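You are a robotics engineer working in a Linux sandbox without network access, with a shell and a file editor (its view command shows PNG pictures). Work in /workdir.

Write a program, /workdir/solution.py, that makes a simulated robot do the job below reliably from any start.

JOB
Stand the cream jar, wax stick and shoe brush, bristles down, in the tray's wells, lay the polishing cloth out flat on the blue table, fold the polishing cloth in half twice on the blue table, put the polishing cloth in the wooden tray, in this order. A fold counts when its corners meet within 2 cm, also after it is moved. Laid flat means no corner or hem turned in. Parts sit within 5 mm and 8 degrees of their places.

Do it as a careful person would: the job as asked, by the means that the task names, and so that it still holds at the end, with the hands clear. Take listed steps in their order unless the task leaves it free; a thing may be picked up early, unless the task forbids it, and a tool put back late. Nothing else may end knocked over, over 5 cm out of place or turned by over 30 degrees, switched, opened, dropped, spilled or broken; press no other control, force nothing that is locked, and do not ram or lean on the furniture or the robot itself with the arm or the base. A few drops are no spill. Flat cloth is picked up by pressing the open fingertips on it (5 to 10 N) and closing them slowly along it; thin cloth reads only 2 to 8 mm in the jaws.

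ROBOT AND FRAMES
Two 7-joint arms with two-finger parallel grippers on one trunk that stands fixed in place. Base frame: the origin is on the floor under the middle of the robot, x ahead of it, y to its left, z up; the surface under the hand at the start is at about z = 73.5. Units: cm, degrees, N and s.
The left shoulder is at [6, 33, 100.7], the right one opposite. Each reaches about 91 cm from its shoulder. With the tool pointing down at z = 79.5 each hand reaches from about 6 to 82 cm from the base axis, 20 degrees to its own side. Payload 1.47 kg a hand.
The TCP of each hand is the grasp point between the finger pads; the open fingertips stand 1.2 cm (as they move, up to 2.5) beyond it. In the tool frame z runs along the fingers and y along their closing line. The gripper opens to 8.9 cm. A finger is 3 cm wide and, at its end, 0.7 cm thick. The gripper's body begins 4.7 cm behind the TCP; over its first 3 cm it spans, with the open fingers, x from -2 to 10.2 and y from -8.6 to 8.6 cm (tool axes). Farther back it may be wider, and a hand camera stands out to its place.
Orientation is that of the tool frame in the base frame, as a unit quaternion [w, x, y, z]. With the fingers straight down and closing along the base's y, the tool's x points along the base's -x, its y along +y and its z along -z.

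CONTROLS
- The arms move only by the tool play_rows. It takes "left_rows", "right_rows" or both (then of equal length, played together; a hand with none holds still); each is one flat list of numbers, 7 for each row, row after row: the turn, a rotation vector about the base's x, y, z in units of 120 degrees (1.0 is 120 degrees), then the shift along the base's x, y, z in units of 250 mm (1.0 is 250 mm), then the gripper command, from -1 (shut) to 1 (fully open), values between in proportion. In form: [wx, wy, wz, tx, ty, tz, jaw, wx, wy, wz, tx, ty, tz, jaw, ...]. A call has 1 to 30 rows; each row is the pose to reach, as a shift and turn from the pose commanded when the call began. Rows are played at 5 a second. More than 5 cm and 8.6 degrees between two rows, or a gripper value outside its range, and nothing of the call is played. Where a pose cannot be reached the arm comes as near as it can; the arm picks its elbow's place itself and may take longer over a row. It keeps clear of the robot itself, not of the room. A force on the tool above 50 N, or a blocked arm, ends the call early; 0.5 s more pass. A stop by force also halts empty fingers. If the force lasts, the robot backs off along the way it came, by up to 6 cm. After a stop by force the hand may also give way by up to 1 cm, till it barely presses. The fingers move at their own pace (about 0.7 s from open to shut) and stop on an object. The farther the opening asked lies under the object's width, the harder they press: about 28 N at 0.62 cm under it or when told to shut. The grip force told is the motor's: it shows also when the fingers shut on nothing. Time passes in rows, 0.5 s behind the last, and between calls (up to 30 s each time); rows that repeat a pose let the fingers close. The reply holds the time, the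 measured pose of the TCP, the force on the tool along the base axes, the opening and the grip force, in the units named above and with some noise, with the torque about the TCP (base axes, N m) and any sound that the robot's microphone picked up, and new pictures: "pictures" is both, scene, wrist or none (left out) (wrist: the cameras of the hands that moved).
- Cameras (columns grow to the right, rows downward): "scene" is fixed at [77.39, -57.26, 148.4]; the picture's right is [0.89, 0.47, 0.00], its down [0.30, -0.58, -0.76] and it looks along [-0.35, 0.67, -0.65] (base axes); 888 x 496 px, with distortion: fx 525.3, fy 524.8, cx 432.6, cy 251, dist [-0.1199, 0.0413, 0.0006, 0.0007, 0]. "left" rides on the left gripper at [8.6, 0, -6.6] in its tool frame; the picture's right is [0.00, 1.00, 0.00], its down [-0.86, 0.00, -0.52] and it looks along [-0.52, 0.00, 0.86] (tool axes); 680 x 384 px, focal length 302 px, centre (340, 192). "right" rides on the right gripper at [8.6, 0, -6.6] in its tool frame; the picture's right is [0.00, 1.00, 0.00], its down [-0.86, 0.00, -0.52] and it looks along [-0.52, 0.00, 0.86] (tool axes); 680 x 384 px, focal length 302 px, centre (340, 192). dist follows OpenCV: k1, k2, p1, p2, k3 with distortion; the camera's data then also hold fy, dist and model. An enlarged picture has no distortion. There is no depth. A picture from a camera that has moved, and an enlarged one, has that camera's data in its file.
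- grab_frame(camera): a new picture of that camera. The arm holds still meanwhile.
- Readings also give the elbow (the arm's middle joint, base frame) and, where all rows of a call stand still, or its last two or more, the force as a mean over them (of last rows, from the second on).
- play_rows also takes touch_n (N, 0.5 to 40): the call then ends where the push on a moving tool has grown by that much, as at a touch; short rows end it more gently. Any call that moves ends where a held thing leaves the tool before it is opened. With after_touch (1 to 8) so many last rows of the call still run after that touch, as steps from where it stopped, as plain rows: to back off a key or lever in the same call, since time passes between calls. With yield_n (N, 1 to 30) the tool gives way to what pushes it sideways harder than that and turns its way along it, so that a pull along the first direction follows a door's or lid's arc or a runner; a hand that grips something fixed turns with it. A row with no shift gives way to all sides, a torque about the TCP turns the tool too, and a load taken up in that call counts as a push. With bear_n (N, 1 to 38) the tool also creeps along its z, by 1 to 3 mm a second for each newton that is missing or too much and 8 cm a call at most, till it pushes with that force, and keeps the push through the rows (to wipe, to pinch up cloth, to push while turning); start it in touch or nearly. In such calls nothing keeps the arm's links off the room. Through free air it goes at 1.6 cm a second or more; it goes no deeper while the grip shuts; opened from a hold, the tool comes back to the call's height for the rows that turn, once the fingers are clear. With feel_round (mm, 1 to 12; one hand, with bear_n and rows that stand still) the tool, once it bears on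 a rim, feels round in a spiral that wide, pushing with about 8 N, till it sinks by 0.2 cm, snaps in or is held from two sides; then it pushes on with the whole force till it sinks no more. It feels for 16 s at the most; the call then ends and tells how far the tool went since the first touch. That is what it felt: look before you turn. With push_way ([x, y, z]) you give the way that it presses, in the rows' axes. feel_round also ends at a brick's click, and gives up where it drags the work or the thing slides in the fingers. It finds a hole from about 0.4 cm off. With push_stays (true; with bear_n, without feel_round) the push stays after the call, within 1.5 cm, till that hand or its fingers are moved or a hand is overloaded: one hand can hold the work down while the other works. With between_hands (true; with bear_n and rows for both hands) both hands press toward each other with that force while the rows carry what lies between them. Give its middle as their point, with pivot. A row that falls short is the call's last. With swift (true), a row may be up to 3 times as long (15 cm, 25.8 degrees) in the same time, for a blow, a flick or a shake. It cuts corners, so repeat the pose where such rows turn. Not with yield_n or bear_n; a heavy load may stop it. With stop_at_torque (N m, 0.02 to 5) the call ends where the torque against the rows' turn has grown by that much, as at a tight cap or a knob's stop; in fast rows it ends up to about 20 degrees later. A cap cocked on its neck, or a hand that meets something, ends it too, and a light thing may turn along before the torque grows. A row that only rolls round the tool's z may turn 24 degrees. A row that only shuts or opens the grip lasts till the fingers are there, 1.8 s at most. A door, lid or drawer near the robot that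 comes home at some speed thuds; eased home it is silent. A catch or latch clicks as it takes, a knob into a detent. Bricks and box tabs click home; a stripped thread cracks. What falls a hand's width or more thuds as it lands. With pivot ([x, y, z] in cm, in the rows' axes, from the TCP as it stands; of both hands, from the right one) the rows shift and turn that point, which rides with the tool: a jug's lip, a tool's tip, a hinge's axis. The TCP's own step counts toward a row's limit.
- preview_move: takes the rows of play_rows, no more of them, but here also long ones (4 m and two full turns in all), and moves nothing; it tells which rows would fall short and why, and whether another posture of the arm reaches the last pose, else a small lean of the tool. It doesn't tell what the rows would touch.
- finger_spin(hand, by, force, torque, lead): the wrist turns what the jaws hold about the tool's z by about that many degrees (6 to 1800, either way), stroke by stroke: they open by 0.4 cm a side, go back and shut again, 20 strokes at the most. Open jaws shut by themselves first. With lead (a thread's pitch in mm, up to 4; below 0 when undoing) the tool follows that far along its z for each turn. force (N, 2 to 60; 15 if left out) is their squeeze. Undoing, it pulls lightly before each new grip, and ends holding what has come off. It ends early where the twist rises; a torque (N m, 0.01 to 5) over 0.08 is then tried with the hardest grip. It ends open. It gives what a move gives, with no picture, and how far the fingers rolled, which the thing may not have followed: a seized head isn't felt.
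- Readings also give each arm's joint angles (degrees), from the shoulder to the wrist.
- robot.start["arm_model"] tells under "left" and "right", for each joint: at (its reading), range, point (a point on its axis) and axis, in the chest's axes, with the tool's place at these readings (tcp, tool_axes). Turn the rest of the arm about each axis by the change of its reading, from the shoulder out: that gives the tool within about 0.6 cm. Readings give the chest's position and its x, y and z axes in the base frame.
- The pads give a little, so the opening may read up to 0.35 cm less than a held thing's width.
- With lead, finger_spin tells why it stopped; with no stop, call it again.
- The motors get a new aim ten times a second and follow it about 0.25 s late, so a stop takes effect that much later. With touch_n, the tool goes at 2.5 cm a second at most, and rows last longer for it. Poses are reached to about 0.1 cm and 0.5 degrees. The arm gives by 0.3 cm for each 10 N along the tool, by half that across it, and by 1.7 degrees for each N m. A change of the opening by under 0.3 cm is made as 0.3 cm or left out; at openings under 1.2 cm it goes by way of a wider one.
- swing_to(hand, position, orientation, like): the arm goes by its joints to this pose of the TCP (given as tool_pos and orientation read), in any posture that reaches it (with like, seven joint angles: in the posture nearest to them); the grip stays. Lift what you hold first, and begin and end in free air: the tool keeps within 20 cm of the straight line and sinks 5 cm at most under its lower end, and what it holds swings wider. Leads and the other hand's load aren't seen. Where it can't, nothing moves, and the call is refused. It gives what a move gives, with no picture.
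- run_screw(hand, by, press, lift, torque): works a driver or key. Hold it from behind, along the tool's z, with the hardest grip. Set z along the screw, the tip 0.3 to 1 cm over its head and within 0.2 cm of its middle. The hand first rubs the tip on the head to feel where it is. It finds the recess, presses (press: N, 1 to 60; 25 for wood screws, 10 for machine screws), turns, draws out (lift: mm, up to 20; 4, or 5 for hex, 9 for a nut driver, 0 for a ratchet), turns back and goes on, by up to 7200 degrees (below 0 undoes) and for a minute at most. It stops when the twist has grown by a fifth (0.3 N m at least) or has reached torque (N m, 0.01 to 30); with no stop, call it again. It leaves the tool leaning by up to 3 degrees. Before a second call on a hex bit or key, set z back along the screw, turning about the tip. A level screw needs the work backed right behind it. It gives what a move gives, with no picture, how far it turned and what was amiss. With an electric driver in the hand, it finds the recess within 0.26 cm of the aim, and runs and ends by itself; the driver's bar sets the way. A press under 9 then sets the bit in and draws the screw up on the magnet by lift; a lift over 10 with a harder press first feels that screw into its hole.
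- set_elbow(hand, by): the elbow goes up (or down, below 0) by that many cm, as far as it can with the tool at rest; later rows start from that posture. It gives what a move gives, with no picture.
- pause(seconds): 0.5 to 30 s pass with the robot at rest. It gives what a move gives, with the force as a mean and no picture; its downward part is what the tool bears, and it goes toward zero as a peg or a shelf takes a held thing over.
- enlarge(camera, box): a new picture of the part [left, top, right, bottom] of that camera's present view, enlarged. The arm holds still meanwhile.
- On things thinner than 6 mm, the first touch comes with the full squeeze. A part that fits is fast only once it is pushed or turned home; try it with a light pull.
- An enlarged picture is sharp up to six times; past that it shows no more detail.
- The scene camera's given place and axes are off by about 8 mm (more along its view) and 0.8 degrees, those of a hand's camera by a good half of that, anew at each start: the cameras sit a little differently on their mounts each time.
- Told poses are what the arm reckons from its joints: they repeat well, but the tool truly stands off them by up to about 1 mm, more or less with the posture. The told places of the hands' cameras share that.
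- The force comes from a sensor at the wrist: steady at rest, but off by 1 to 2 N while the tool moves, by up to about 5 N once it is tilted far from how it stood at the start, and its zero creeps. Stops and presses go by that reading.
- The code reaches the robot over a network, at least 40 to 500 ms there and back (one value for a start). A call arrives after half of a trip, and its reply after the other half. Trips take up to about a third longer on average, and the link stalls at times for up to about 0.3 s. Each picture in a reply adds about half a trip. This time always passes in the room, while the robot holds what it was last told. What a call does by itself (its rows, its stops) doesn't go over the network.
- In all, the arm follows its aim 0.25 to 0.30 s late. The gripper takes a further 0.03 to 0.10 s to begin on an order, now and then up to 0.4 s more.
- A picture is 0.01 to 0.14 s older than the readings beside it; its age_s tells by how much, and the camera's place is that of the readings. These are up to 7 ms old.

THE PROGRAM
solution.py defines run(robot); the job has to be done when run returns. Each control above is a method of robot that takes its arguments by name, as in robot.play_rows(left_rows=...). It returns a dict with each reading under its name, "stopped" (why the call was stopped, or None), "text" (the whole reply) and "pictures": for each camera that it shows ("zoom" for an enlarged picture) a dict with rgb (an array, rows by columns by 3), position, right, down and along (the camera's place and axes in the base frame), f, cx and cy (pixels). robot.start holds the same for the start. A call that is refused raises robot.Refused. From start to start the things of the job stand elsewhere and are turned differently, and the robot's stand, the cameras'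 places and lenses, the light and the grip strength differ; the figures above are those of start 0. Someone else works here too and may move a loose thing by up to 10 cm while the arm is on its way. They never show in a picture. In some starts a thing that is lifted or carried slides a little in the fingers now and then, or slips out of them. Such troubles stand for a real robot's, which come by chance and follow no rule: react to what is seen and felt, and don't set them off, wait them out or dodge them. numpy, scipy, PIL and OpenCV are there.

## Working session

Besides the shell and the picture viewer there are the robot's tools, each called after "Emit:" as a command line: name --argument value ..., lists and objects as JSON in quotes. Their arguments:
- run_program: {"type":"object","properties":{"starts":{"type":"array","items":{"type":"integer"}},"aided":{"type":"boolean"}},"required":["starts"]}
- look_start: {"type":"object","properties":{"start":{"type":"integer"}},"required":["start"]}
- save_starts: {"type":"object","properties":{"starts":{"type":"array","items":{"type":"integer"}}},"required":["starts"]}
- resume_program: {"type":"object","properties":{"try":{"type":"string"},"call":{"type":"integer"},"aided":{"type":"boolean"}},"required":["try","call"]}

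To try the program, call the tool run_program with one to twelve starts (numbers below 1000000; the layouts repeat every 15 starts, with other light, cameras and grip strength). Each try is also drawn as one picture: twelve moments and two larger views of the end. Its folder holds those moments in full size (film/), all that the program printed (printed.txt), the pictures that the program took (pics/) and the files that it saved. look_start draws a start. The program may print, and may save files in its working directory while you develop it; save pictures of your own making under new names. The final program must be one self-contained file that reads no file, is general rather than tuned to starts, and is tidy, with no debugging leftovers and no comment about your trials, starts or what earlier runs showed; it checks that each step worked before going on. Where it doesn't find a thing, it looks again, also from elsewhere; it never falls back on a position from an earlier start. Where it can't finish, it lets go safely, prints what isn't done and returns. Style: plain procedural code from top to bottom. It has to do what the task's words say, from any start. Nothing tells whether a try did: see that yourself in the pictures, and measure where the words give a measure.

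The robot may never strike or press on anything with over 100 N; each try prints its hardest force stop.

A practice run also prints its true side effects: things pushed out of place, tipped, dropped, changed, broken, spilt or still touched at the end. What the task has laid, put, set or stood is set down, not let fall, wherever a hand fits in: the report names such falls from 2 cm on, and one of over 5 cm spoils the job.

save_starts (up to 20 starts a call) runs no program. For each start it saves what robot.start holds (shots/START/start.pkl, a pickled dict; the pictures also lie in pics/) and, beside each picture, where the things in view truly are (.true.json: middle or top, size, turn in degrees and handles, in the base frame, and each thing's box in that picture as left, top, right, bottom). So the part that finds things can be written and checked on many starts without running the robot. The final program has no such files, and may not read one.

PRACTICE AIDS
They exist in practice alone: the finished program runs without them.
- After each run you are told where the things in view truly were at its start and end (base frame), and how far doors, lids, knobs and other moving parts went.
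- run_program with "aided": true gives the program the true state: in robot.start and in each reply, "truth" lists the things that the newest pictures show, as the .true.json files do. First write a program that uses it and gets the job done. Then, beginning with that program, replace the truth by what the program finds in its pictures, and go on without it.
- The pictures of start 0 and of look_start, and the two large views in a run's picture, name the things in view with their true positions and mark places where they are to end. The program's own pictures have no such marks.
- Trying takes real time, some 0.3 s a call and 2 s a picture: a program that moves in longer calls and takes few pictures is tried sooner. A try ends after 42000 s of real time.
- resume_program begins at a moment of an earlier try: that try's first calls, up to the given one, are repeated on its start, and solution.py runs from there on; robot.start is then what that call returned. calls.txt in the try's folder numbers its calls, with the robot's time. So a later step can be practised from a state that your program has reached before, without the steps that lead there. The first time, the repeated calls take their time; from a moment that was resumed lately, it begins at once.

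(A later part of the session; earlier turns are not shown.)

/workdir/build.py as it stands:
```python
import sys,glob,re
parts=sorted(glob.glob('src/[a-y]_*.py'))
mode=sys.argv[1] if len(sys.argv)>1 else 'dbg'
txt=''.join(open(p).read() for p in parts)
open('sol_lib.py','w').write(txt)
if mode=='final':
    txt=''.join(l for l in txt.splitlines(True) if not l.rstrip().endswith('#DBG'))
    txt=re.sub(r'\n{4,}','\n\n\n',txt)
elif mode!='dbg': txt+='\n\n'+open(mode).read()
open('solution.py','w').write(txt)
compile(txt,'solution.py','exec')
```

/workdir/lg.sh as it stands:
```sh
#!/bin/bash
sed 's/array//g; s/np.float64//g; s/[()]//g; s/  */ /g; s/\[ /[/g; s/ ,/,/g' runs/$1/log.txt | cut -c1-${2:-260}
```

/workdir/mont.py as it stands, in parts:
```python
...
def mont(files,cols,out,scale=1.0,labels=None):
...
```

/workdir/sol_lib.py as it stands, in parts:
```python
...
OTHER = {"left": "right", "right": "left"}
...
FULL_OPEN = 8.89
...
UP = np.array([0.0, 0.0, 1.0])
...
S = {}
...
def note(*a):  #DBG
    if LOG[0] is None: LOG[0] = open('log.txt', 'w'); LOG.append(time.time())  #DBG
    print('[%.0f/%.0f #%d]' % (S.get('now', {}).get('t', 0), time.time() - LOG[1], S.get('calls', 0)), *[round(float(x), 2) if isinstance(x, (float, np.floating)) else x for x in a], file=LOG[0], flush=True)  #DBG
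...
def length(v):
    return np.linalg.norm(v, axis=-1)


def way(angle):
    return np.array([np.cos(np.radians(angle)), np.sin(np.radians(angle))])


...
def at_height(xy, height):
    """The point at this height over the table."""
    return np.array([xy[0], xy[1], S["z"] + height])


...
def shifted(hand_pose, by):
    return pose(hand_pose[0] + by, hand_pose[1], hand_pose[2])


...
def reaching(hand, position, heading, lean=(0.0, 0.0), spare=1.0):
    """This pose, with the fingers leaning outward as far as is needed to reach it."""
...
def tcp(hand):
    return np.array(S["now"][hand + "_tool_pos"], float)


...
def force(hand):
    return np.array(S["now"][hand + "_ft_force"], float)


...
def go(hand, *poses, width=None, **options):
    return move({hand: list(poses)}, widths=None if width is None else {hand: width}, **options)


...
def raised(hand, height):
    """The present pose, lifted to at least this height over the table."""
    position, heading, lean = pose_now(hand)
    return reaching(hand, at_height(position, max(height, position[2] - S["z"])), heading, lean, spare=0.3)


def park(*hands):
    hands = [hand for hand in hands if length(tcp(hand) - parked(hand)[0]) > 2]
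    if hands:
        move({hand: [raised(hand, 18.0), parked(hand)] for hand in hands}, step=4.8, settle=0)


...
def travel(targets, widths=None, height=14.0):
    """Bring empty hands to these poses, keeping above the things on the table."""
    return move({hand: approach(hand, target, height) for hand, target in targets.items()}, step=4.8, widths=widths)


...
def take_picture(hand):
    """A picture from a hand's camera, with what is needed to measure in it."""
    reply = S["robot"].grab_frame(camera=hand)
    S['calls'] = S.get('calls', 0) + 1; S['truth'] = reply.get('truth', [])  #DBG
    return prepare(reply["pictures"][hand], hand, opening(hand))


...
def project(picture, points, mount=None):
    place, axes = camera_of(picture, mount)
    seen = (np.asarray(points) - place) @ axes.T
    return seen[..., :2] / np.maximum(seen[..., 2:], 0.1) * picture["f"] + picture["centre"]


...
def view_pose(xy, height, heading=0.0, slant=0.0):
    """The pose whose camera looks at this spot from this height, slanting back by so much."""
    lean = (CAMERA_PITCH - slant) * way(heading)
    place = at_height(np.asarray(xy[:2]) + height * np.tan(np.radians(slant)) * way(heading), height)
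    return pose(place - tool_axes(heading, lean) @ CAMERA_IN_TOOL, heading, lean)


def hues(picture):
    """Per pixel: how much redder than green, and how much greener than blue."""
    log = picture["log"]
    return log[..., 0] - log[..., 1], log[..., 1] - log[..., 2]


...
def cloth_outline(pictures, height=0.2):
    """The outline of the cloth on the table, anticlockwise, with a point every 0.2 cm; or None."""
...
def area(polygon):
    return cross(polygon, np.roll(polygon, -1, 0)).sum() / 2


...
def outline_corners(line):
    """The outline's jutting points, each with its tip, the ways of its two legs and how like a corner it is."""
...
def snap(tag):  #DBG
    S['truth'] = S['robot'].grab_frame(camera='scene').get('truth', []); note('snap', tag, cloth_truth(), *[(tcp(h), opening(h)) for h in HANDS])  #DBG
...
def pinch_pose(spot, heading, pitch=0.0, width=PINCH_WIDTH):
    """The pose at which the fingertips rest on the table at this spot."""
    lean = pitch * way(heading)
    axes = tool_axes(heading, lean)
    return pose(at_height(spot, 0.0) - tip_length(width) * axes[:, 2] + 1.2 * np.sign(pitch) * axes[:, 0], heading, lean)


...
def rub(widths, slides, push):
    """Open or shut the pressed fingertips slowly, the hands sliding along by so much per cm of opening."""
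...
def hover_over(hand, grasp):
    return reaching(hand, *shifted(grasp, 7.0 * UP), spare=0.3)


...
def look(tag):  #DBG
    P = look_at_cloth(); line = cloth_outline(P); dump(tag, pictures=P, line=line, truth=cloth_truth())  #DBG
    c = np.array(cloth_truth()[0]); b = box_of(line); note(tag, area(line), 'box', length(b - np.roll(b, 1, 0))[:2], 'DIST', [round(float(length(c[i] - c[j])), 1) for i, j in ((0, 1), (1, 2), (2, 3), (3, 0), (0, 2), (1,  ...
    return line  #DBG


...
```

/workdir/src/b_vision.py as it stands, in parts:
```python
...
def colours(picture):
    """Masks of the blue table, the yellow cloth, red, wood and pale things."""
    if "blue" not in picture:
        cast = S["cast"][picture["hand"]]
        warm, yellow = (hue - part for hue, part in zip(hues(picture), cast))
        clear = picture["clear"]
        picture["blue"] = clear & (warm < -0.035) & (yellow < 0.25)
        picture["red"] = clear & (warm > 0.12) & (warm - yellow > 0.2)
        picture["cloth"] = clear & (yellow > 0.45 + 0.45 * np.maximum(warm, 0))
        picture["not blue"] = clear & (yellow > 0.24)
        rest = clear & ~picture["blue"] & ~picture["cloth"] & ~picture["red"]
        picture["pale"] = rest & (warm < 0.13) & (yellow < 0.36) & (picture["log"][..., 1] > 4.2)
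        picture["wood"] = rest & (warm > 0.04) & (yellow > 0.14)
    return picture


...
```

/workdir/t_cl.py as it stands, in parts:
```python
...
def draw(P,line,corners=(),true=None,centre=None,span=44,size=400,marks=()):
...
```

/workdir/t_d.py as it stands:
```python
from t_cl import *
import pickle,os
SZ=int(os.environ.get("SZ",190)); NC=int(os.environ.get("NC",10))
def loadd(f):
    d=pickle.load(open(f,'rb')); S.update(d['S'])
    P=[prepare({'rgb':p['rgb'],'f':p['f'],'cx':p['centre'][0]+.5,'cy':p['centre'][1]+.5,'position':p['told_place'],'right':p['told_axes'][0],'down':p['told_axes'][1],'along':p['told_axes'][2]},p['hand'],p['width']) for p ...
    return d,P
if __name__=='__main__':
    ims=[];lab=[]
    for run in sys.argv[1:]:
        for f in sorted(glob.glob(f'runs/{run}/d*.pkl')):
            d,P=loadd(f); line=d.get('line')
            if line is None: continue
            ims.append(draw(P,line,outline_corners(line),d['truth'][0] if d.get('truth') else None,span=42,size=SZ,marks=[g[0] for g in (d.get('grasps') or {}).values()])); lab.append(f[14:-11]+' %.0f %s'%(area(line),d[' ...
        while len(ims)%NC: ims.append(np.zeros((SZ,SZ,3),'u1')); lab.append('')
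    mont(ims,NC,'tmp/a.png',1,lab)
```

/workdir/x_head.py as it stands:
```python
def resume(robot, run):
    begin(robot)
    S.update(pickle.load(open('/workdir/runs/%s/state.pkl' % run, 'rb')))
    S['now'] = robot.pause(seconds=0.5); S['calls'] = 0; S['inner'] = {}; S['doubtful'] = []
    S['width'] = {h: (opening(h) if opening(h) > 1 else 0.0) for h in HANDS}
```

View /workdir/tmp/a.png

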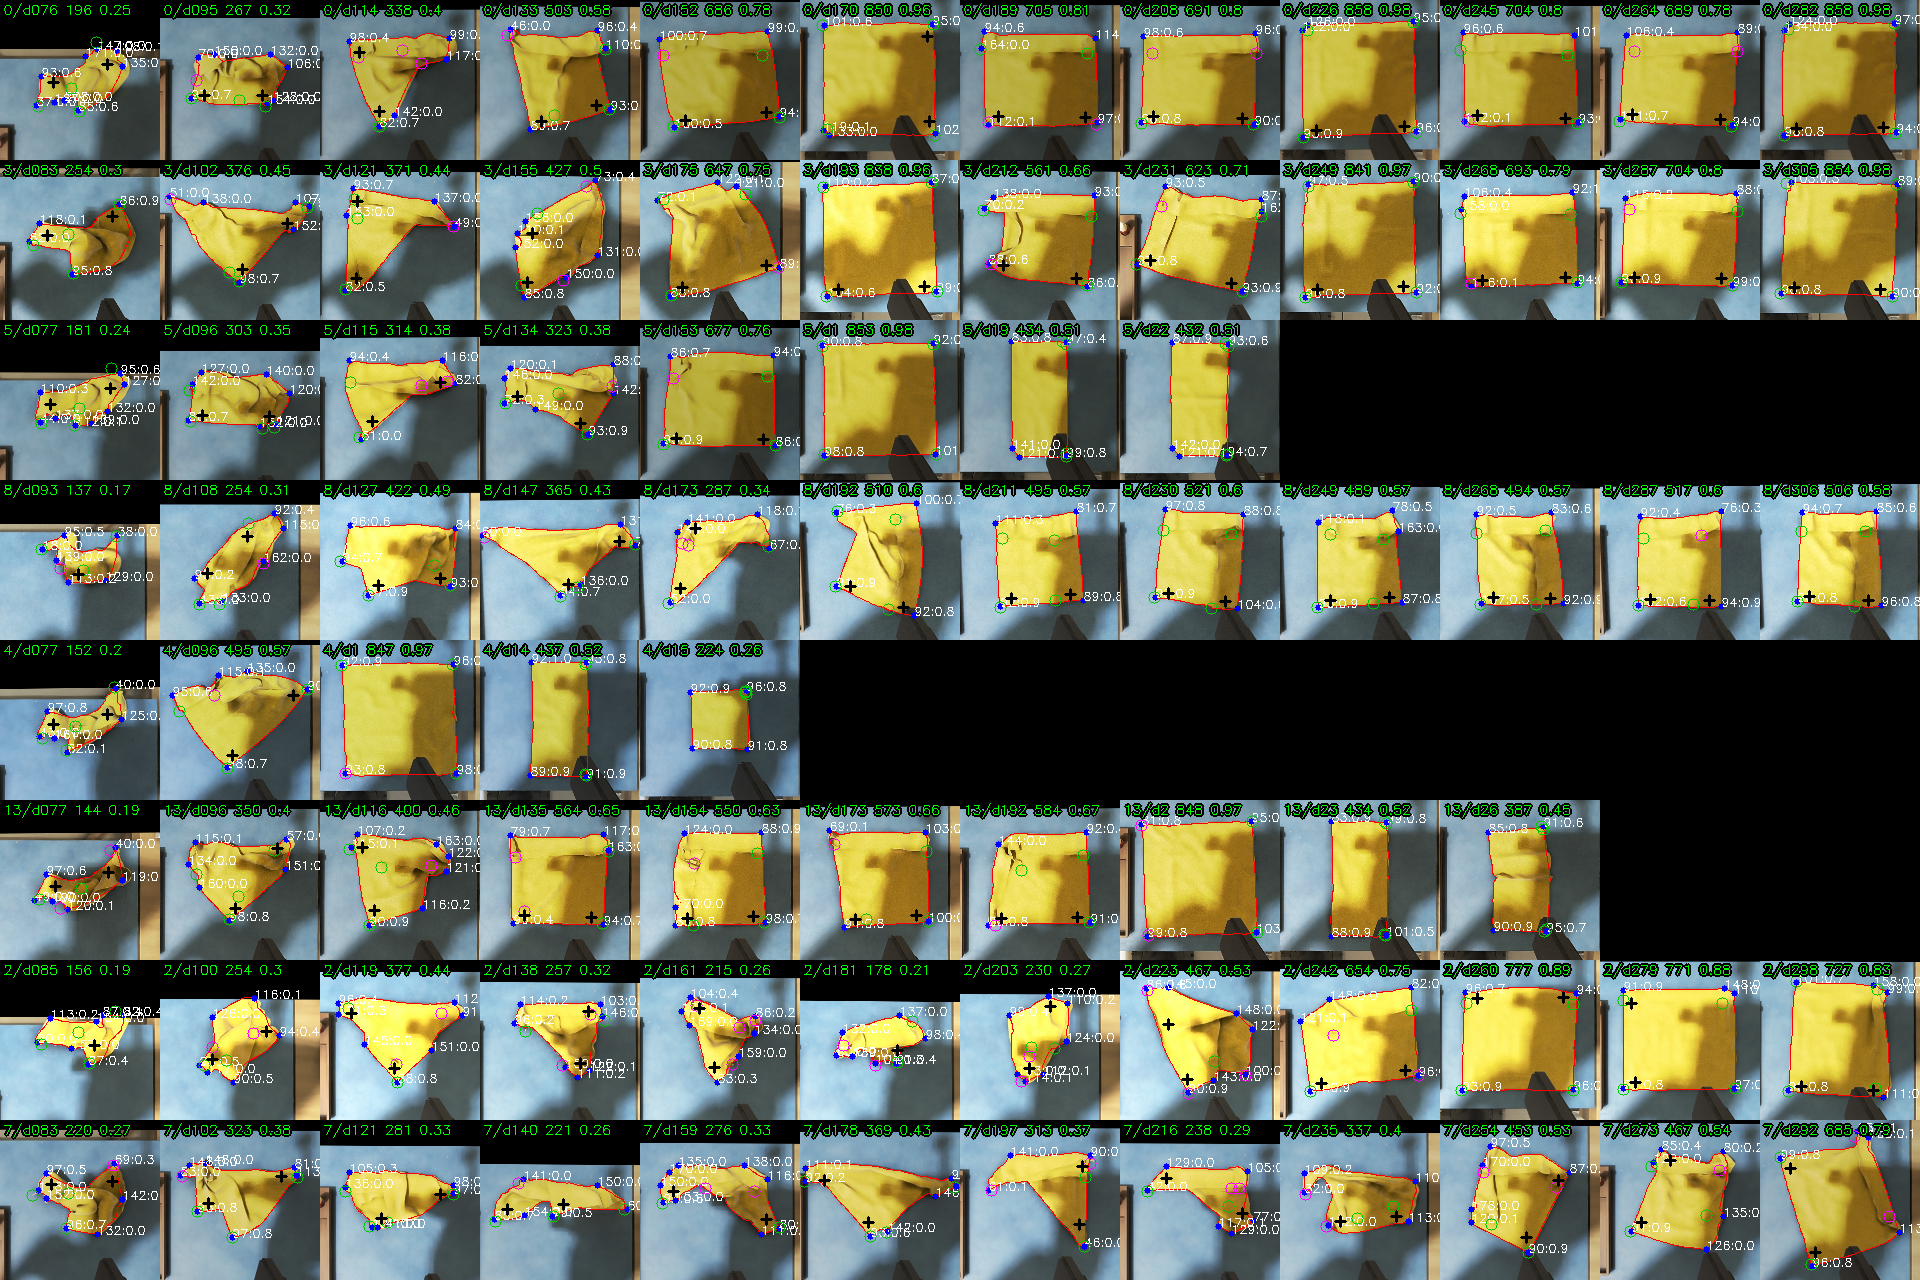

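```bash
cd /workdir && for r in 0 3 8; do echo == $r; ./lg.sh 020_start$r 190 | grep -E "square|LAY|lifted|taut|LOOK" | tail -n 32 | cut -d' ' -f2- ; done; cat t_cl.py | head -50
```

```text
== 0
#177] LAY 10.0, 0.0, 33.0 True True []
#180] taut 20.72 0.23 0.23
#189] LOOK [[65.7, 3.0, 73.6], [46.6, 0.9, 74.5], [46.1, -27.3, 74.3], [64.7, -25.0, 73.7]], 0.81, 75.1
#189] square [28.6 22.07 29.25 24.5 ] 704.98 [97, 114, 94, 112] [0.13, 0.16, 0.26, 0.47]
#196] lifted 'left', 0.23 'right', 0.23
#196] LAY 10.0, 0.0, 33.0 False True []
#199] taut 20.64 0.23 0.23
#208] LOOK [[46.6, 5.6, 73.6], [65.0, 2.7, 74.5], [65.2, -24.6, 74.5], [46.4, -23.8, 73.7]], 0.8, 75.1
#208] square [29.6 23.83 29.41 22.41] 691.01 [90, 96, 98, 98] [0.26, 0.26, 0.36, 0.14]
#215] lifted 'left', 0.23 'right', 0.23
#215] LAY 38.0, 0.0, 33.0 True True []
#218] taut 21.55 0.23 0.23
#226] LOOK [[37.4, 3.8, 73.6], [65.4, 2.9, 73.6], [67.5, -25.0, 73.6], [38.5, -25.7, 73.6]], 0.98, 74.5
#226] square [29.59 28.74 27.76 1.99 27.94] 858.06 [96, 95, 126, 122, 93] [0.14, 0.21, 0.33, 0.25, 0.19]
#233] lifted 'left', 0.23 'right', 0.23
#233] LAY 10.0, 0.0, 33.0 True True []
#236] taut 20.82 0.23 0.23
#245] LOOK [[65.8, 2.8, 73.6], [47.2, 0.6, 74.3], [46.6, -27.8, 74.2], [64.4, -25.3, 73.7]], 0.8, 75.0
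#245] square [29.77 22.84 29.26 23.15] 704.36 [93, 101, 96, 112] [0.21, 0.42, 0.26, 0.3]
#252] lifted 'left', 0.23 'right', 0.23
#252] LAY 10.0, 0.0, 33.0 False True []
#255] taut 20.55 0.23 0.23
#264] LOOK [[47.2, 6.5, 73.6], [65.5, 2.6, 74.4], [65.6, -24.6, 74.3], [46.0, -23.0, 73.6]], 0.78, 75.0
#264] square [29.56 24.26 29.11 22.17] 688.82 [94, 89, 106, 101] [0.12, 0.29, 0.28, 0.17]
#271] lifted 'left', 0.23 'right', 0.23
#271] LAY 38.0, 0.0, 33.0 True True []
#274] taut 21.44 0.23 0.23
#282] LOOK [[37.8, 3.6, 73.6], [65.7, 2.4, 73.6], [67.2, -25.4, 73.6], [38.4, -25.7, 73.6]], 0.98, 74.5
#282] square [29.34 28.75 27.71 1.97 27.72] 858.32 [94, 97, 124, 134, 98] [0.2, 0.25, 0.19, 0.45, 0.1]
#289] lifted 'left', 0.23 'right', 0.23
#289] LAY 10.0, 0.0, 33.0 True True []
#292] taut 20.75 0.23 0.23
== 3
#200] LAY 10.0, 0.0, 33.0 True True []
#203] taut 20.05 0.25 0.25
#212] LOOK [[46.6, -34.0, 73.6], [52.2, -8.7, 76.5], [66.3, -6.5, 73.6], [64.7, -35.0, 73.8]], 0.66, 76.9
#212] square [23.8 26.52 3.76 14.48 26.81] 560.96 [93, 138, 70, 88, 86] [0.14, 0.24, 0.2, 0.34, 0.32]
#219] lifted 'left', 0.28 'right', 0.25
#219] LAY 10.0, 0.0, 33.0 False True []
#222] taut 16.46 0.28 0.25
#231] LOOK [[66.1, -33.0, 73.6], [68.5, -6.7, 75.1], [53.3, -0.1, 73.6], [46.4, -27.8, 73.7]], 0.71, 76.0
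#231] square [28.52 24.8 25.28 21.87] 622.58 [93, 87, 93, 97] [0.21, 0.33, 0.35, 0.06]
#238] lifted 'left', 0.28 'right', 0.25
#238] LAY 38.0, 0.0, 33.0 True True []
#241] taut 21.44 0.28 0.25
#249] LOOK [[68.2, -34.9, 73.8], [67.0, -7.4, 73.6], [37.9, -6.7, 73.6], [39.3, -35.7, 73.7]], 0.97, 75.1
#249] square [29.02 29.05 27.61 29.69] 840.94 [92, 90, 97, 96] [0.22, 0.26, 0.28, 0.21]
#256] lifted 'left', 0.25 'right', 0.25
#256] LAY 10.0, 0.0, 33.0 True True []
#259] taut 20.64 0.25 0.25
#268] LOOK [[47.2, -37.0, 73.6], [47.0, -9.2, 75.4], [65.3, -6.1, 73.7], [65.2, -35.2, 73.8]], 0.79, 75.4
#268] square [27.8 23.86 28.55 23.69] 692.59 [94, 92, 106, 116] [0.26, 0.08, 0.13, 0.19]
#275] lifted 'left', 0.25 'right', 0.25
#275] LAY 10.0, 0.0, 33.0 False True []
#278] taut 19.11 0.25 0.25
#287] LOOK [[65.6, -34.3, 73.8], [66.1, -6.1, 74.8], [47.0, -3.8, 73.6], [46.1, -33.1, 73.7]], 0.8, 75.3
#287] square [29.23 24.23 29.11 22.24] 704.18 [99, 88, 115, 90] [0.15, 0.35, 0.26, 0.2]
#294] lifted 'left', 0.25 'right', 0.25
#294] LAY 38.0, 0.0, 33.0 True True []
#297] taut 21.42 0.25 0.25
#305] LOOK [[67.8, -36.5, 73.6], [68.1, -7.7, 73.6], [39.2, -6.1, 73.6], [38.6, -35.5, 73.7]], 0.98, 74.6
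#305] square [29.26 29.36 27.89 29.27] 853.66 [90, 89, 103, 98] [0.27, 0.3, 0.22, 0.1]
#312] lifted 'left', 0.25 'right', 0.25
#312] LAY 10.0, 0.0, 33.0 True True []
#315] taut 20.52 0.25 0.25
== 8
#199] LAY 10.0, 0.0, 33.0 False True ['right']
#202] taut 13.13 0.26 0.45
#211] LOOK [[46.0, -0.3, 73.6], [64.1, -1.0, 73.8], [63.5, -14.6, 74.1], [47.7, -14.9, 74.2]], 0.57, 75.3
#211] square [21.97 23.31 21.45 21.89] 495.04 [89, 81, 111, 92] [0.32, 0.31, 0.13, 0.22]
#218] lifted 'left', 0.26 'right', 0.64
#218] LAY 10.0, 0.0, 33.0 False True ['right']
#221] taut 13.39 0.26 0.64
#230] LOOK [[64.5, 0.0, 73.8], [46.7, 2.4, 73.6], [44.0, -12.7, 73.7], [63.3, -17.8, 74.0]], 0.6, 76.5
#230] square [21.6 24.85 20.42 23.37] 521.04 [104, 88, 97, 93] [0.06, 0.33, 0.23, 0.24]
#237] lifted 'left', 0.26 'right', 0.45
#237] LAY 10.0, 0.0, 33.0 False True ['right']
#240] taut 11.86 0.26 0.45
#249] LOOK [[45.2, 0.8, 73.6], [64.3, -2.6, 74.2], [63.1, -16.4, 74.2], [46.2, -13.9, 73.8]], 0.57, 76.2
#249] square [22.11 24.29 19.75 22.21] 489.09 [87, 78, 118, 93] [0.31, 0.41, 0.19, 0.22]
#256] lifted 'left', 0.26 'right', 0.45
#256] LAY 10.0, 0.0, 33.0 False True ['right']
#259] taut 13.17 0.26 0.45
#268] LOOK [[64.7, -0.6, 73.8], [46.1, -1.8, 73.6], [46.1, -16.4, 73.7], [65.6, -18.7, 73.9]], 0.57, 76.0
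#268] square [21.41 23.92 19.82 23.27] 493.63 [92, 83, 92, 107] [0.23, 0.48, 0.42, 0.09]
#275] lifted 'left', 0.26 'right', 0.29
#275] LAY 10.0, 0.0, 33.0 False True []
#278] taut 13.59 0.26 0.29
#287] LOOK [[45.4, 1.8, 73.6], [63.1, 0.5, 74.0], [63.9, -14.8, 74.6], [45.7, -12.8, 73.7]], 0.6, 76.5
#287] square [21.75 24.98 21.36 23.25] 517.2 [94, 76, 92, 102] [0.21, 0.53, 0.64, 0.19]
#294] lifted 'left', 0.26 'right', 0.67
#294] LAY 10.0, 0.0, 33.0 False True ['right']
#297] taut 13.33 0.26 0.67
#306] LOOK [[64.6, -0.7, 73.9], [46.2, 0.4, 73.7], [44.9, -14.6, 73.7], [64.6, -17.4, 73.9]], 0.58, 76.4
#306] square [21.89 24.76 19.56 23.36] 506.1 [96, 85, 94, 98] [0.24, 0.34, 0.37, 0.1]
#313] lifted 'left', 0.26 'right', 0.45
#313] LAY 10.0, 0.0, 33.0 False True ['right']
#316] taut 13.13 0.26 0.45
from t_ov import *
import glob,sys,re
def draw(P,line,corners=(),true=None,centre=None,span=44,size=400,marks=()):
    c=np.array(centre if centre is not None else (line.min(0)+line.max(0))/2);k=size/span
    g=map_points(c-span/2,c+span/2-1e-6,1/k,0.2)[::-1,::-1]
    im=sample(P[0]['rgb'],project(P[0],g))[:,:,::-1].astype('u1').copy()
    px=lambda p:tuple(np.round([(c[1]+span/2-p[1])*k-1,(c[0]+span/2-p[0])*k-1]).astype(int))
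    if line is not None: cv2.polylines(im,[np.array([px(p) for p in line])],True,(0,0,255),1)
    for q in corners:
        cv2.circle(im,px(q['tip']),3,(255,0,0),-1);cv2.putText(im,'%.0f:%.1f'%(q['angle'],q['likeness']),px(q['tip']),0,0.4,(255,255,255),1)
    for i,t in enumerate(true or []): cv2.circle(im,px(t),6,(0,200,0) if t[2]<74.3 else (255,0,255),1)
    for m in marks: cv2.drawMarker(im,px(m),(0,0,0),0,10,2)
    return im
if __name__=='__main__':
  ims=[];lab=[]
  for run in sorted(glob.glob('runs/00[78]_*'))[:12]:
    run=run[5:];state(run);T=dev.truth(int(run.split('start')[1]))
    fs=sorted(glob.glob(f'runs/{run}/pics/*_[lr]*.png'))[-2:][::-1];P=[pic(run,f.split('/')[-1][:-4],8.89) for f in fs]
    line=cloth_outline(P);ims.append(draw(P,line,outline_corners(line),T['polishing cloth']['own_corners'],span=34,size=380));lab.append(run)
  mont(ims,4,'tmp/a.png',1,lab)
```

```bash
cd /workdir && cat > t_e.py <<'EOF'
from t_d import *
ims=[];lab=[]
for a in sys.argv[1:]:
    f=glob.glob('runs/%s*.pkl'%a)[0]
    d,P=loadd(f); line=d.get('line')
    ims.append(draw(P,line,outline_corners(line),d['truth'][0] if d.get('truth') else None,span=38,size=SZ,marks=[g[0] for g in (d.get('grasps') or {}).values()])); lab.append(a[4:])
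mont(ims,NC,'tmp/a.png',1,lab)
EOF
SZ=480 NC=4 python3 t_e.py 020_start0/d170 020_start0/d226 020_start3/d193 020_start3/d249 020_start3/d305 020_start8/d230 020_start2/d260 020_start13/d173
```

```text
(no output)
```

View /workdir/tmp/a.png

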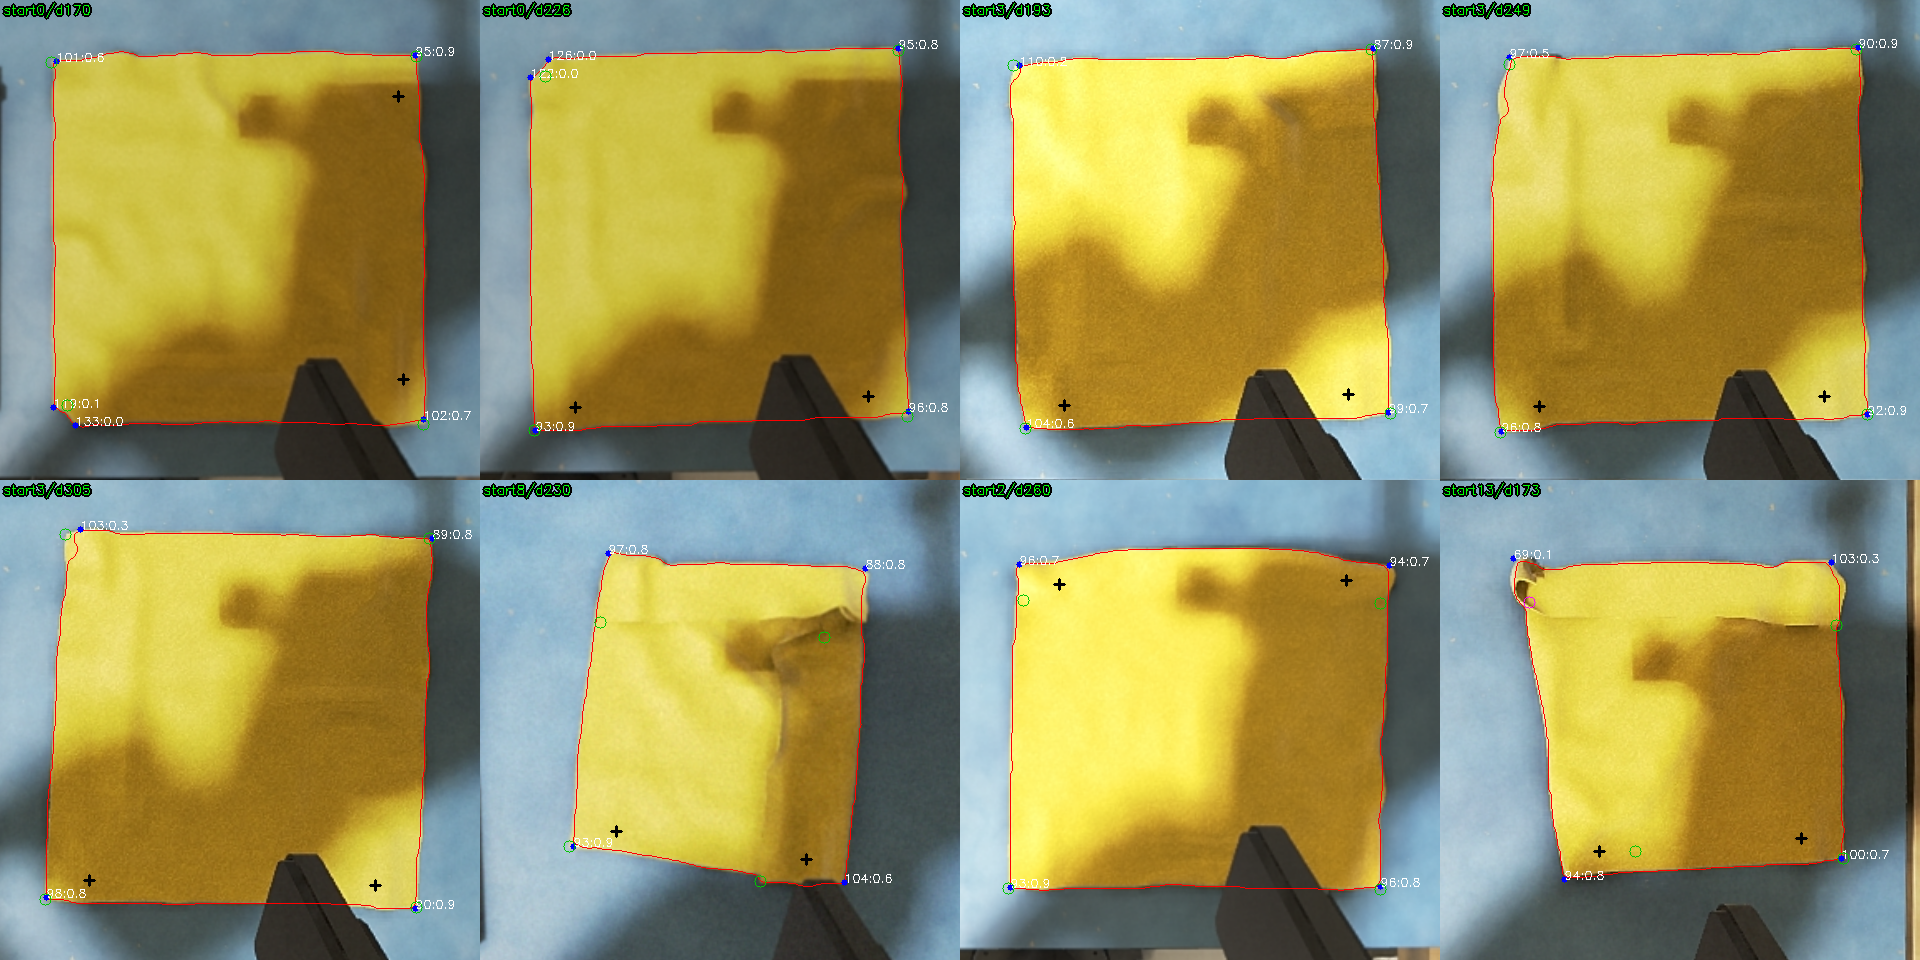

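```bash
cd /workdir && ./lg.sh 020_start5 230 | sed -n '/fold1/,$p' | head -20; sed -n '196,215p' runs/020_start5/calls.txt | cut -c1-220; cat > t_f.py <<'EOF'
from t_d import *
d,P=loadd(glob.glob('runs/020_start3/d305*')[0]); print(S['cast'])
c=np.array(d['truth'][0][2])
for p in P:
    for k in np.arange(-1.5,3,0.5):
        px=project(p,np.array([68.1-k,-7.7-k,73.7])).round().astype(int)
        if 0<=px[0]<680 and 0<=px[1]<384: print(p['hand'],k,p['rgb'][px[1],px[0]],[round(float(h[px[1],px[0]]),2) for h in hues(p)])
EOF
python3 t_f.py
```

```text
[404/1468 #193] fold1 434.31 box [14.9 30.47] DIST [29.5, 0.7, 29.5, 1.4, 30.2, 28.8]
[409/1471 #195] bare 0.0
[416/1492 #198] touched [-0.04, 0.06, 0.37], -0.1 [-0., -0.06, 0.35], 1.3
[426/1575 #199] closed 0.43, 5.7, 4.4 0.43, 4.0, 6.8
[428/1586 #200] lifted 'left', 0.43 'right', 0.24
[442/1687 #205] touched [-0.01, -0.39, 4.46], 0.7
[447/1722 #206] closed 0.0, 23.5, 4.4
[448/1733 #207] lifted 'right', 0.0
[459/1807 #212] touched [-0.06, -0.51, 4.02], 0.9
[464/1841 #213] closed 0.0, 22.8, 4.3
[465/1850 #214] lifted 'right', 0.0
[482/1923 #223] LOOK [[68.0, -17.4, 73.6], [39.1, -17.8, 73.6], [38.7, -17.5, 73.7], [67.4, -18.1, 74.0]], 0.51, 75.3
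[482/1923 #223] fold2 431.77 box [15.06 29.97] DIST [28.9, 0.5, 28.7, 1.0, 29.3, 28.3]
196 396.8 s play_rows
197 398.2 s play_rows
198 399.4 s play_rows
199 400.3 s play_rows
200 401.3 s play_rows
201 404.4 s play_rows
202 404.6 s grab_frame
203 404.8 s grab_frame
204 409.3 s play_rows
205 409.4 s grab_frame
206 412.6 s play_rows
207 414.4 s play_rows
208 416.2 s play_rows
209 426.5 s play_rows
210 427.8 s play_rows
211 429.6 s play_rows
212 437.7 s play_rows
213 438.9 s play_rows
214 440.5 s play_rows
215 441.8 s play_rows
{'left': array([-0.  , -0.01]), 'right': array([0.03, 0.11])}
left -1.5 [153 187 204] [-0.19, -0.08]
left -1.0 [153 187 204] [-0.19, -0.08]
left -0.5 [159 189 206] [-0.16, -0.08]
left 0.0 [153 172 171] [-0.1, 0.03]
left 0.5 [237 223 119] [0.06, 0.58]
left 1.0 [234 221 114] [0.05, 0.6]
left 1.5 [244 231 125] [0.05, 0.58]
left 2.0 [247 232 130] [0.06, 0.56]
left 2.5 [242 227 114] [0.06, 0.66]
right -1.5 [154 182 184] [-0.16, -0.01]
right -1.0 [152 182 183] [-0.17, -0.01]
right -0.5 [153 181 182] [-0.15, -0.01]
right 0.0 [155 171 164] [-0.08, 0.04]
right 0.5 [231 222 165] [0.04, 0.28]
right 1.0 [238 228 156] [0.04, 0.37]
right 1.5 [232 220 136] [0.05, 0.45]
right 2.0 [232 220 131] [0.05, 0.49]
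right 2.5 [218 206  87] [0.05, 0.78]
```

```bash
cd /workdir && python3 - <<'EOF'
import re
p='src/b_vision.py'; s=open(p).read()
s=s.replace('''picture["not blue"] = clear & (yellow > 0.24)''','''picture["not blue"] = clear & ((yellow > 0.24) | (picture["log"][..., 0] > 5.3) & (warm + yellow > 0.03))''')
open(p,'w').write(s)
EOF
python3 build.py; cat > t_g.py <<'EOF'
from t_d import *
for f in sorted(glob.glob('runs/020_*/d*.pkl')+glob.glob('runs/019_*/d*.pkl')):
    d,P=loadd(f)
    if d.get('line') is None or area(d['line'])<760: continue
    line=cloth_outline(P); c=[k for k in outline_corners(line) if k['angle']<150]; t=np.array([k['tip'] for k in c]); T=np.array(d['truth'][0])[:,:2]
    print(f[5:-4],round(area(d['line'])),round(area(line)),d['truth'][1:],length(t-np.roll(t,1,0)).round(1),[round(k['angle']) for k in c],'err',cdist(T,t).min(1).round(1),'true',length(T-np.roll(T,1,0)).round(1))
EOF
python3 t_g.py; grep -n grab_frame runs/020_start0/calls.txt | awk '$2>440 && $2<480'; ./lg.sh 020_start0 | grep -E "#226\]"; head -3 runs/020_start0/calls.txt
```

```text
019_start5/d003_x 848 849 (0.98, 74.4) [29.2 28.6 29.1 29.3] [104, 80, 85, 91] err [0.1 0.2 0.3 0.2] true [29.3 29.4 29.1 28.9]
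019_start5/d023_x 766 766 (0.9, 75.9) [29.7 25.2 29.2 26.3] [96, 92, 89, 93] err [0.1 0.6 0.9 0.1] true [29.7 26.9 29.  26. ]
019_start5/d062_x 781 782 (0.91, 76.2) [29.9 27.7 29.1 24. ] [91, 93, 102, 91] err [0.1 0.7 0.8 0.2] true [29.8 24.6 29.3 28.2]
019_start5/d081_x 775 776 (0.9, 76.1) [29.2 24.5 29.3 27. ] [89, 95, 97, 94] err [0.2 0.4 0.5 0.1] true [29.  27.1 29.4 25. ]
019_start5/d101_x 806 806 (0.94, 75.0) [29.6 27.4 27.8 27.5] [93, 90, 93, 92] err [0.1 0.5 0.4 0.1] true [29.5 27.8 27.9 27.8]
019_start5/d139_x 851 852 (0.98, 74.3) [29.2 29.1 29.3 29. ] [88, 89, 98, 76] err [0.7 0.6 0.4 0.3] true [29.1 28.8 29.6 29.1]
019_start5/d157_x 846 847 (0.98, 74.4) [29.4 28.2 29.4 28.8] [98, 91, 97, 86] err [0.3 0.6 0.6 0.1] true [29.4 29.  29.6 28.8]
020_start0/d170_spread 850 850 (0.96, 74.4) [27.6 28.8 28.5 27.3  2.2] [102, 95, 102, 124, 131] err [0.4 1.  0.4 0.1] true [29.1 28.2 27.2 28.9]
020_start0/d226_spread 858 858 (0.98, 74.5) [29.6 28.7 27.8  2.  27.9] [96, 94, 125, 124, 93] err [0.  1.2 0.1 0.4] true [29.5 28.  28.  29. ]
020_start0/d282_spread 858 859 (0.98, 74.5) [29.3 28.8 27.8  1.9 27.7] [94, 96, 120, 132, 100] err [0.1 1.1 0.2 0.2] true [29.3 27.9 27.8 28.8]
020_start13/d217_flat 848 850 (0.97, 75.1) [28.5 29.  28.9 29.6] [103, 95, 80, 99] err [0.2 0.3 0.3 0.1] true [28.9 28.6 29.  29. ]
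020_start2/d260_spread 777 779 (0.89, 75.0) [29.4 25.4 29.4 25.6] [96, 94, 96, 94] err [3.1 0.2 0.  2.9] true [28.2 22.6 29.4 22.8]
020_start2/d279_spread 771 774 (0.88, 75.1) [29.3 25.   3.  26.5 26.4] [97, 110, 148, 93, 92] err [4.1 0.1 0.1 2.9] true [26.  22.5 29.4 23.4]
020_start3/d193_spread 838 841 (0.96, 74.7) [28.8 28.8 28.6 28.6] [98, 87, 99, 104] err [0.2 0.1 0.1 0.1] true [28.8 28.3 28.7 28.9]
020_start3/d249_spread 841 844 (0.97, 75.1) [29.1 29.  27.5 29.7] [94, 90, 109, 97] err [0.2 0.6 0.1 0.1] true [28.9 27.5 29.1 29. ]
020_start3/d305_spread 854 856 (0.98, 74.6) [29.3 29.3 28.9 29.1] [92, 89, 91, 99] err [0.3 0.3 0.2 0.1] true [29.2 28.8 28.9 29.4]
020_start4/d121_flat 847 848 (0.97, 74.9) [29.  28.6 29.3 28.5] [98, 96, 91, 98] err [0.1 0.2 0.1 0.3] true [29.1 28.3 29.2 28.7]
020_start5/d171_flat 853 853 (0.98, 74.6) [29.3 28.9 29.2 28.9] [101, 92, 90, 96] err [0.3 0.  0.3 0.1] true [29.2 28.6 29.6 28.9]
217:217 442.0 s grab_frame
218:218 442.3 s grab_frame
221:221 445.7 s grab_frame
[480/1844 #226] LOOK [[37.4, 3.8, 73.6], [65.4, 2.9, 73.6], [67.5, -25.0, 73.6], [38.5, -25.7, 73.6]], 0.98, 74.5
[480/1844 #226] square [29.59 28.74 27.76 1.99 27.94] 858.06 [96, 95, 126, 122, 93] [0.14, 0.21, 0.33, 0.25, 0.19]
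[480/1845 #226] choices 17.9, [[39., 1.], 0, [40., -23.], 3], np.True_, np.True_
1 5.7 s play_rows
2 7.7 s play_rows
3 7.9 s grab_frame
```

```bash
cd /workdir && awk '$2>474 && $2<484' runs/020_start0/calls.txt; cat x_head.py - > x1.py <<'EOF'


def closeup(hand, xy, tag):
    park(OTHER[hand])
    travel({hand: reaching(hand, *view_pose(xy, 14.0, 0.0, 10.0))}, {hand: FULL_OPEN})
    p = take_picture(hand)
    c = project(p, at_height(xy, 0.2))
    r = S['robot'].enlarge(camera=hand, box=[int(c[0]-90), int(c[1]-70), int(c[0]+90), int(c[1]+70)])
    cv2.imwrite('cu_%03d_%s.png' % (S['calls'], tag), r['pictures']['zoom']['rgb'][:, :, ::-1])
    snap(tag)


def run(robot):
    resume(robot, '020_start0')
    ear = np.array([66.1, 3.6]); out = way(45.0)
    closeup('left', ear, 'before')
    # opening rub across the ear
    hand = 'left'
    g = pinch_pose(ear - 2.0 * out, -45.0, width=1.5)
    travel({hand: hover_over(hand, g)}, {hand: 1.5}, height=10.0)
    go(hand, shifted(g, 1.2 * UP), step=0.5)
    go(hand, shifted(g, -0.5 * UP), step=0.25, settle=0, touch_n=2.0)
    note('touch', tcp(hand) - g[0], force(hand))
    rub(np.linspace(1.5, 5.5, 8), {hand: -out}, 0.2)
    note('rubbed', force(hand))
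    go(hand, raised(hand, 8.0), step=2.0)
    closeup('left', ear, 'opened')
    look('x')
EOF
python3 build.py x1.py
```

```text
233 476.4 s play_rows
234 477.7 s play_rows
235 480.0 s play_rows
236 480.1 s grab_frame
237 480.4 s grab_frame
238 480.9 s preview_move
239 483.6 s play_rows
240 483.8 s grab_frame
```

Emit:
resume_program --try "020_start0" --call 237 --aided true

```text
start 0: the program ran to its end; ended at 507 s after 18 calls; force stops 0; side effects: none; picture: runs/021_start0/film.png
truly, at the start (base frame, cm): shoe brush middle [71.0, 24.0, 75.2], turned -90.0 degrees; cream jar middle [75.2, 15.1, 75.5], turned -47.0 degrees; wax stick middle [76.1, 22.1, 76.4], turned -179.0 degrees; polishing cloth middle [77.2, -7.7, 75.4], its own corners [[71.5, 2.2, 73.6], [76.1, -6.4, 73.6], [88.1, -13.0, 70.6], [70.2, -8.4, 73.8]], 25% lying open; blue table top [59.0, 0.5, 73.5], turned 0.0 degrees; wooden tray top [48.5, 20.0, 74.1], turned -90.0 degrees; guide plate middle [29.0, 59.5, 75.3], turned -90.0 degrees; top plate middle [37.2, 59.5, 75.8], turned -90.0 degrees; rib rest middle [29.0, 59.5, 74.1], turned -90.0 degrees; die base middle [46.5, 59.5, 78.6], turned -90.0 degrees; medium punch middle [33.2, 44.0, 76.5], turned -90.0 degrees; medium punch middle [37.6, 44.0, 76.5], turned -90.0 degrees; large punch middle [42.0, 44.0, 76.5], turned -90.0 degrees; small punch middle [35.4, 40.0, 76.5], turned -90.0 degrees; medium punch middle [46.4, 44.0, 76.5], turned -90.0 degrees; small punch middle [39.8, 40.0, 76.5], turned -90.0 degrees
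truly, at the end (base frame, cm): shoe brush middle [61.9, 24.8, 75.8], turned -91.0 degrees; cream jar middle [61.7, 16.7, 76.1], turned -136.0 degrees; wax stick middle [61.7, 12.0, 77.0], turned 92.0 degrees; polishing cloth middle [54.8, -8.3, 73.7], its own corners [[39.5, 5.8, 73.6], [67.9, 5.5, 73.6], [70.0, -22.6, 73.6], [40.6, -23.5, 73.6]], 99% lying open; blue table top [59.0, 0.5, 73.5], turned 0.0 degrees; wooden tray top [48.5, 19.9, 74.1], turned -90.0 degrees; ninth strap end middle [58.6, -38.8, 82.3], turned to 125.0 degrees (shut 0.0, open 125.0); first strap end middle [62.2, -38.3, 82.2], turned to 125.0 degrees (shut 0.0, open 125.0); second strap end middle [64.5, -38.3, 82.2], turned to 125.0 degrees (shut 0.0, open 125.0); eighth strap end middle [58.6, -45.2, 82.3], turned to 125.0 degrees (shut 0.0, open 125.0); third strap end middle [67.0, -38.7, 82.2], turned to 125.0 degrees (shut 0.0, open 125.0); seventh strap end middle [62.9, -45.6, 82.2], turned to 125.0 degrees (shut 0.0, open 125.0); moulded upper middle [61.2, -42.1, 78.1], turned 0.0 degrees; fourth strap end middle [68.9, -41.2, 82.2], turned to 125.0 degrees (shut 0.0, open 125.0); wooden tray middle [52.0, 19.9, 74.8], turned -90.0 degrees; sixth strap end middle [65.4, -45.2, 82.2], turned to 125.0 degrees (shut 0.0, open 125.0)
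truly, parts that move: eighth strap end turns from 0 (shut) to 125 (open) degrees: 125 at the start, 125 to 125 on the way, 125 at the end; seventh strap end turns from 0 (shut) to 125 (open) degrees: 125 at the start, 125 to 125 on the way, 125 at the end; sixth strap end turns from 0 (shut) to 125 (open) degrees: 125 at the start, 125 to 125 on the way, 125 at the end; window handle turns from 0 (shut) to 90 (open) degrees: 0 at the start, 0 to 0 on the way, 0 at the end; ninth strap end turns from 0 (shut) to 125 (open) degrees: 125 at the start, 125 to 125 on the way, 125 at the end; first strap end turns from 0 (shut) to 125 (open) degrees: 125 at the start, 125 to 125 on the way, 125 at the end; second strap end turns from 0 (shut) to 125 (open) degrees: 125 at the start, 125 to 125 on the way, 125 at the end; third strap end turns from 0 (shut) to 125 (open) degrees: 125 at the start, 125 to 125 on the way, 125 at the end
```

```bash
cd /workdir; ./lg.sh 021_start0 | head -20; python3 -c "
import cv2,glob,numpy as np
ims=[cv2.imread(f) for f in sorted(glob.glob('runs/021_start0/cu_*'))]
cv2.imwrite('tmp/a.png',np.hstack(ims))"
```

```text
[487/0 #3] snap before [[37.4, 3.8, 73.6], [65.4, 2.9, 73.6], [67.5, -25.0, 73.6], [38.5, -25.7, 73.6]], 0.98, 74.5 [62.88, 3.6, 78.17], 8.89 [35.99, -52.03, 105.49], 8.89
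[496/10 #6] touch [0.02 -0.01 0.35] [0.4 0.2 0.9]
[499/22 #7] rubbed [-0.7 -0.1 3.6]
[503/30 #10] snap opened [[39.5, 5.8, 73.6], [67.9, 5.5, 73.6], [70.0, -22.6, 73.6], [40.6, -23.5, 73.6]], 0.99, 74.2 [62.92, 3.64, 78.14], 8.89 [35.99, -52.03, 105.48], 8.89
[507/34 #13] LOOK [[39.5, 5.8, 73.6], [67.9, 5.5, 73.6], [70.0, -22.6, 73.6], [40.6, -23.5, 73.6]], 0.99, 74.2
[507/34 #13] x 870.72 box [29.69 30.26] DIST [28.4, 28.2, 29.4, 29.3, 41.7, 39.8]
```

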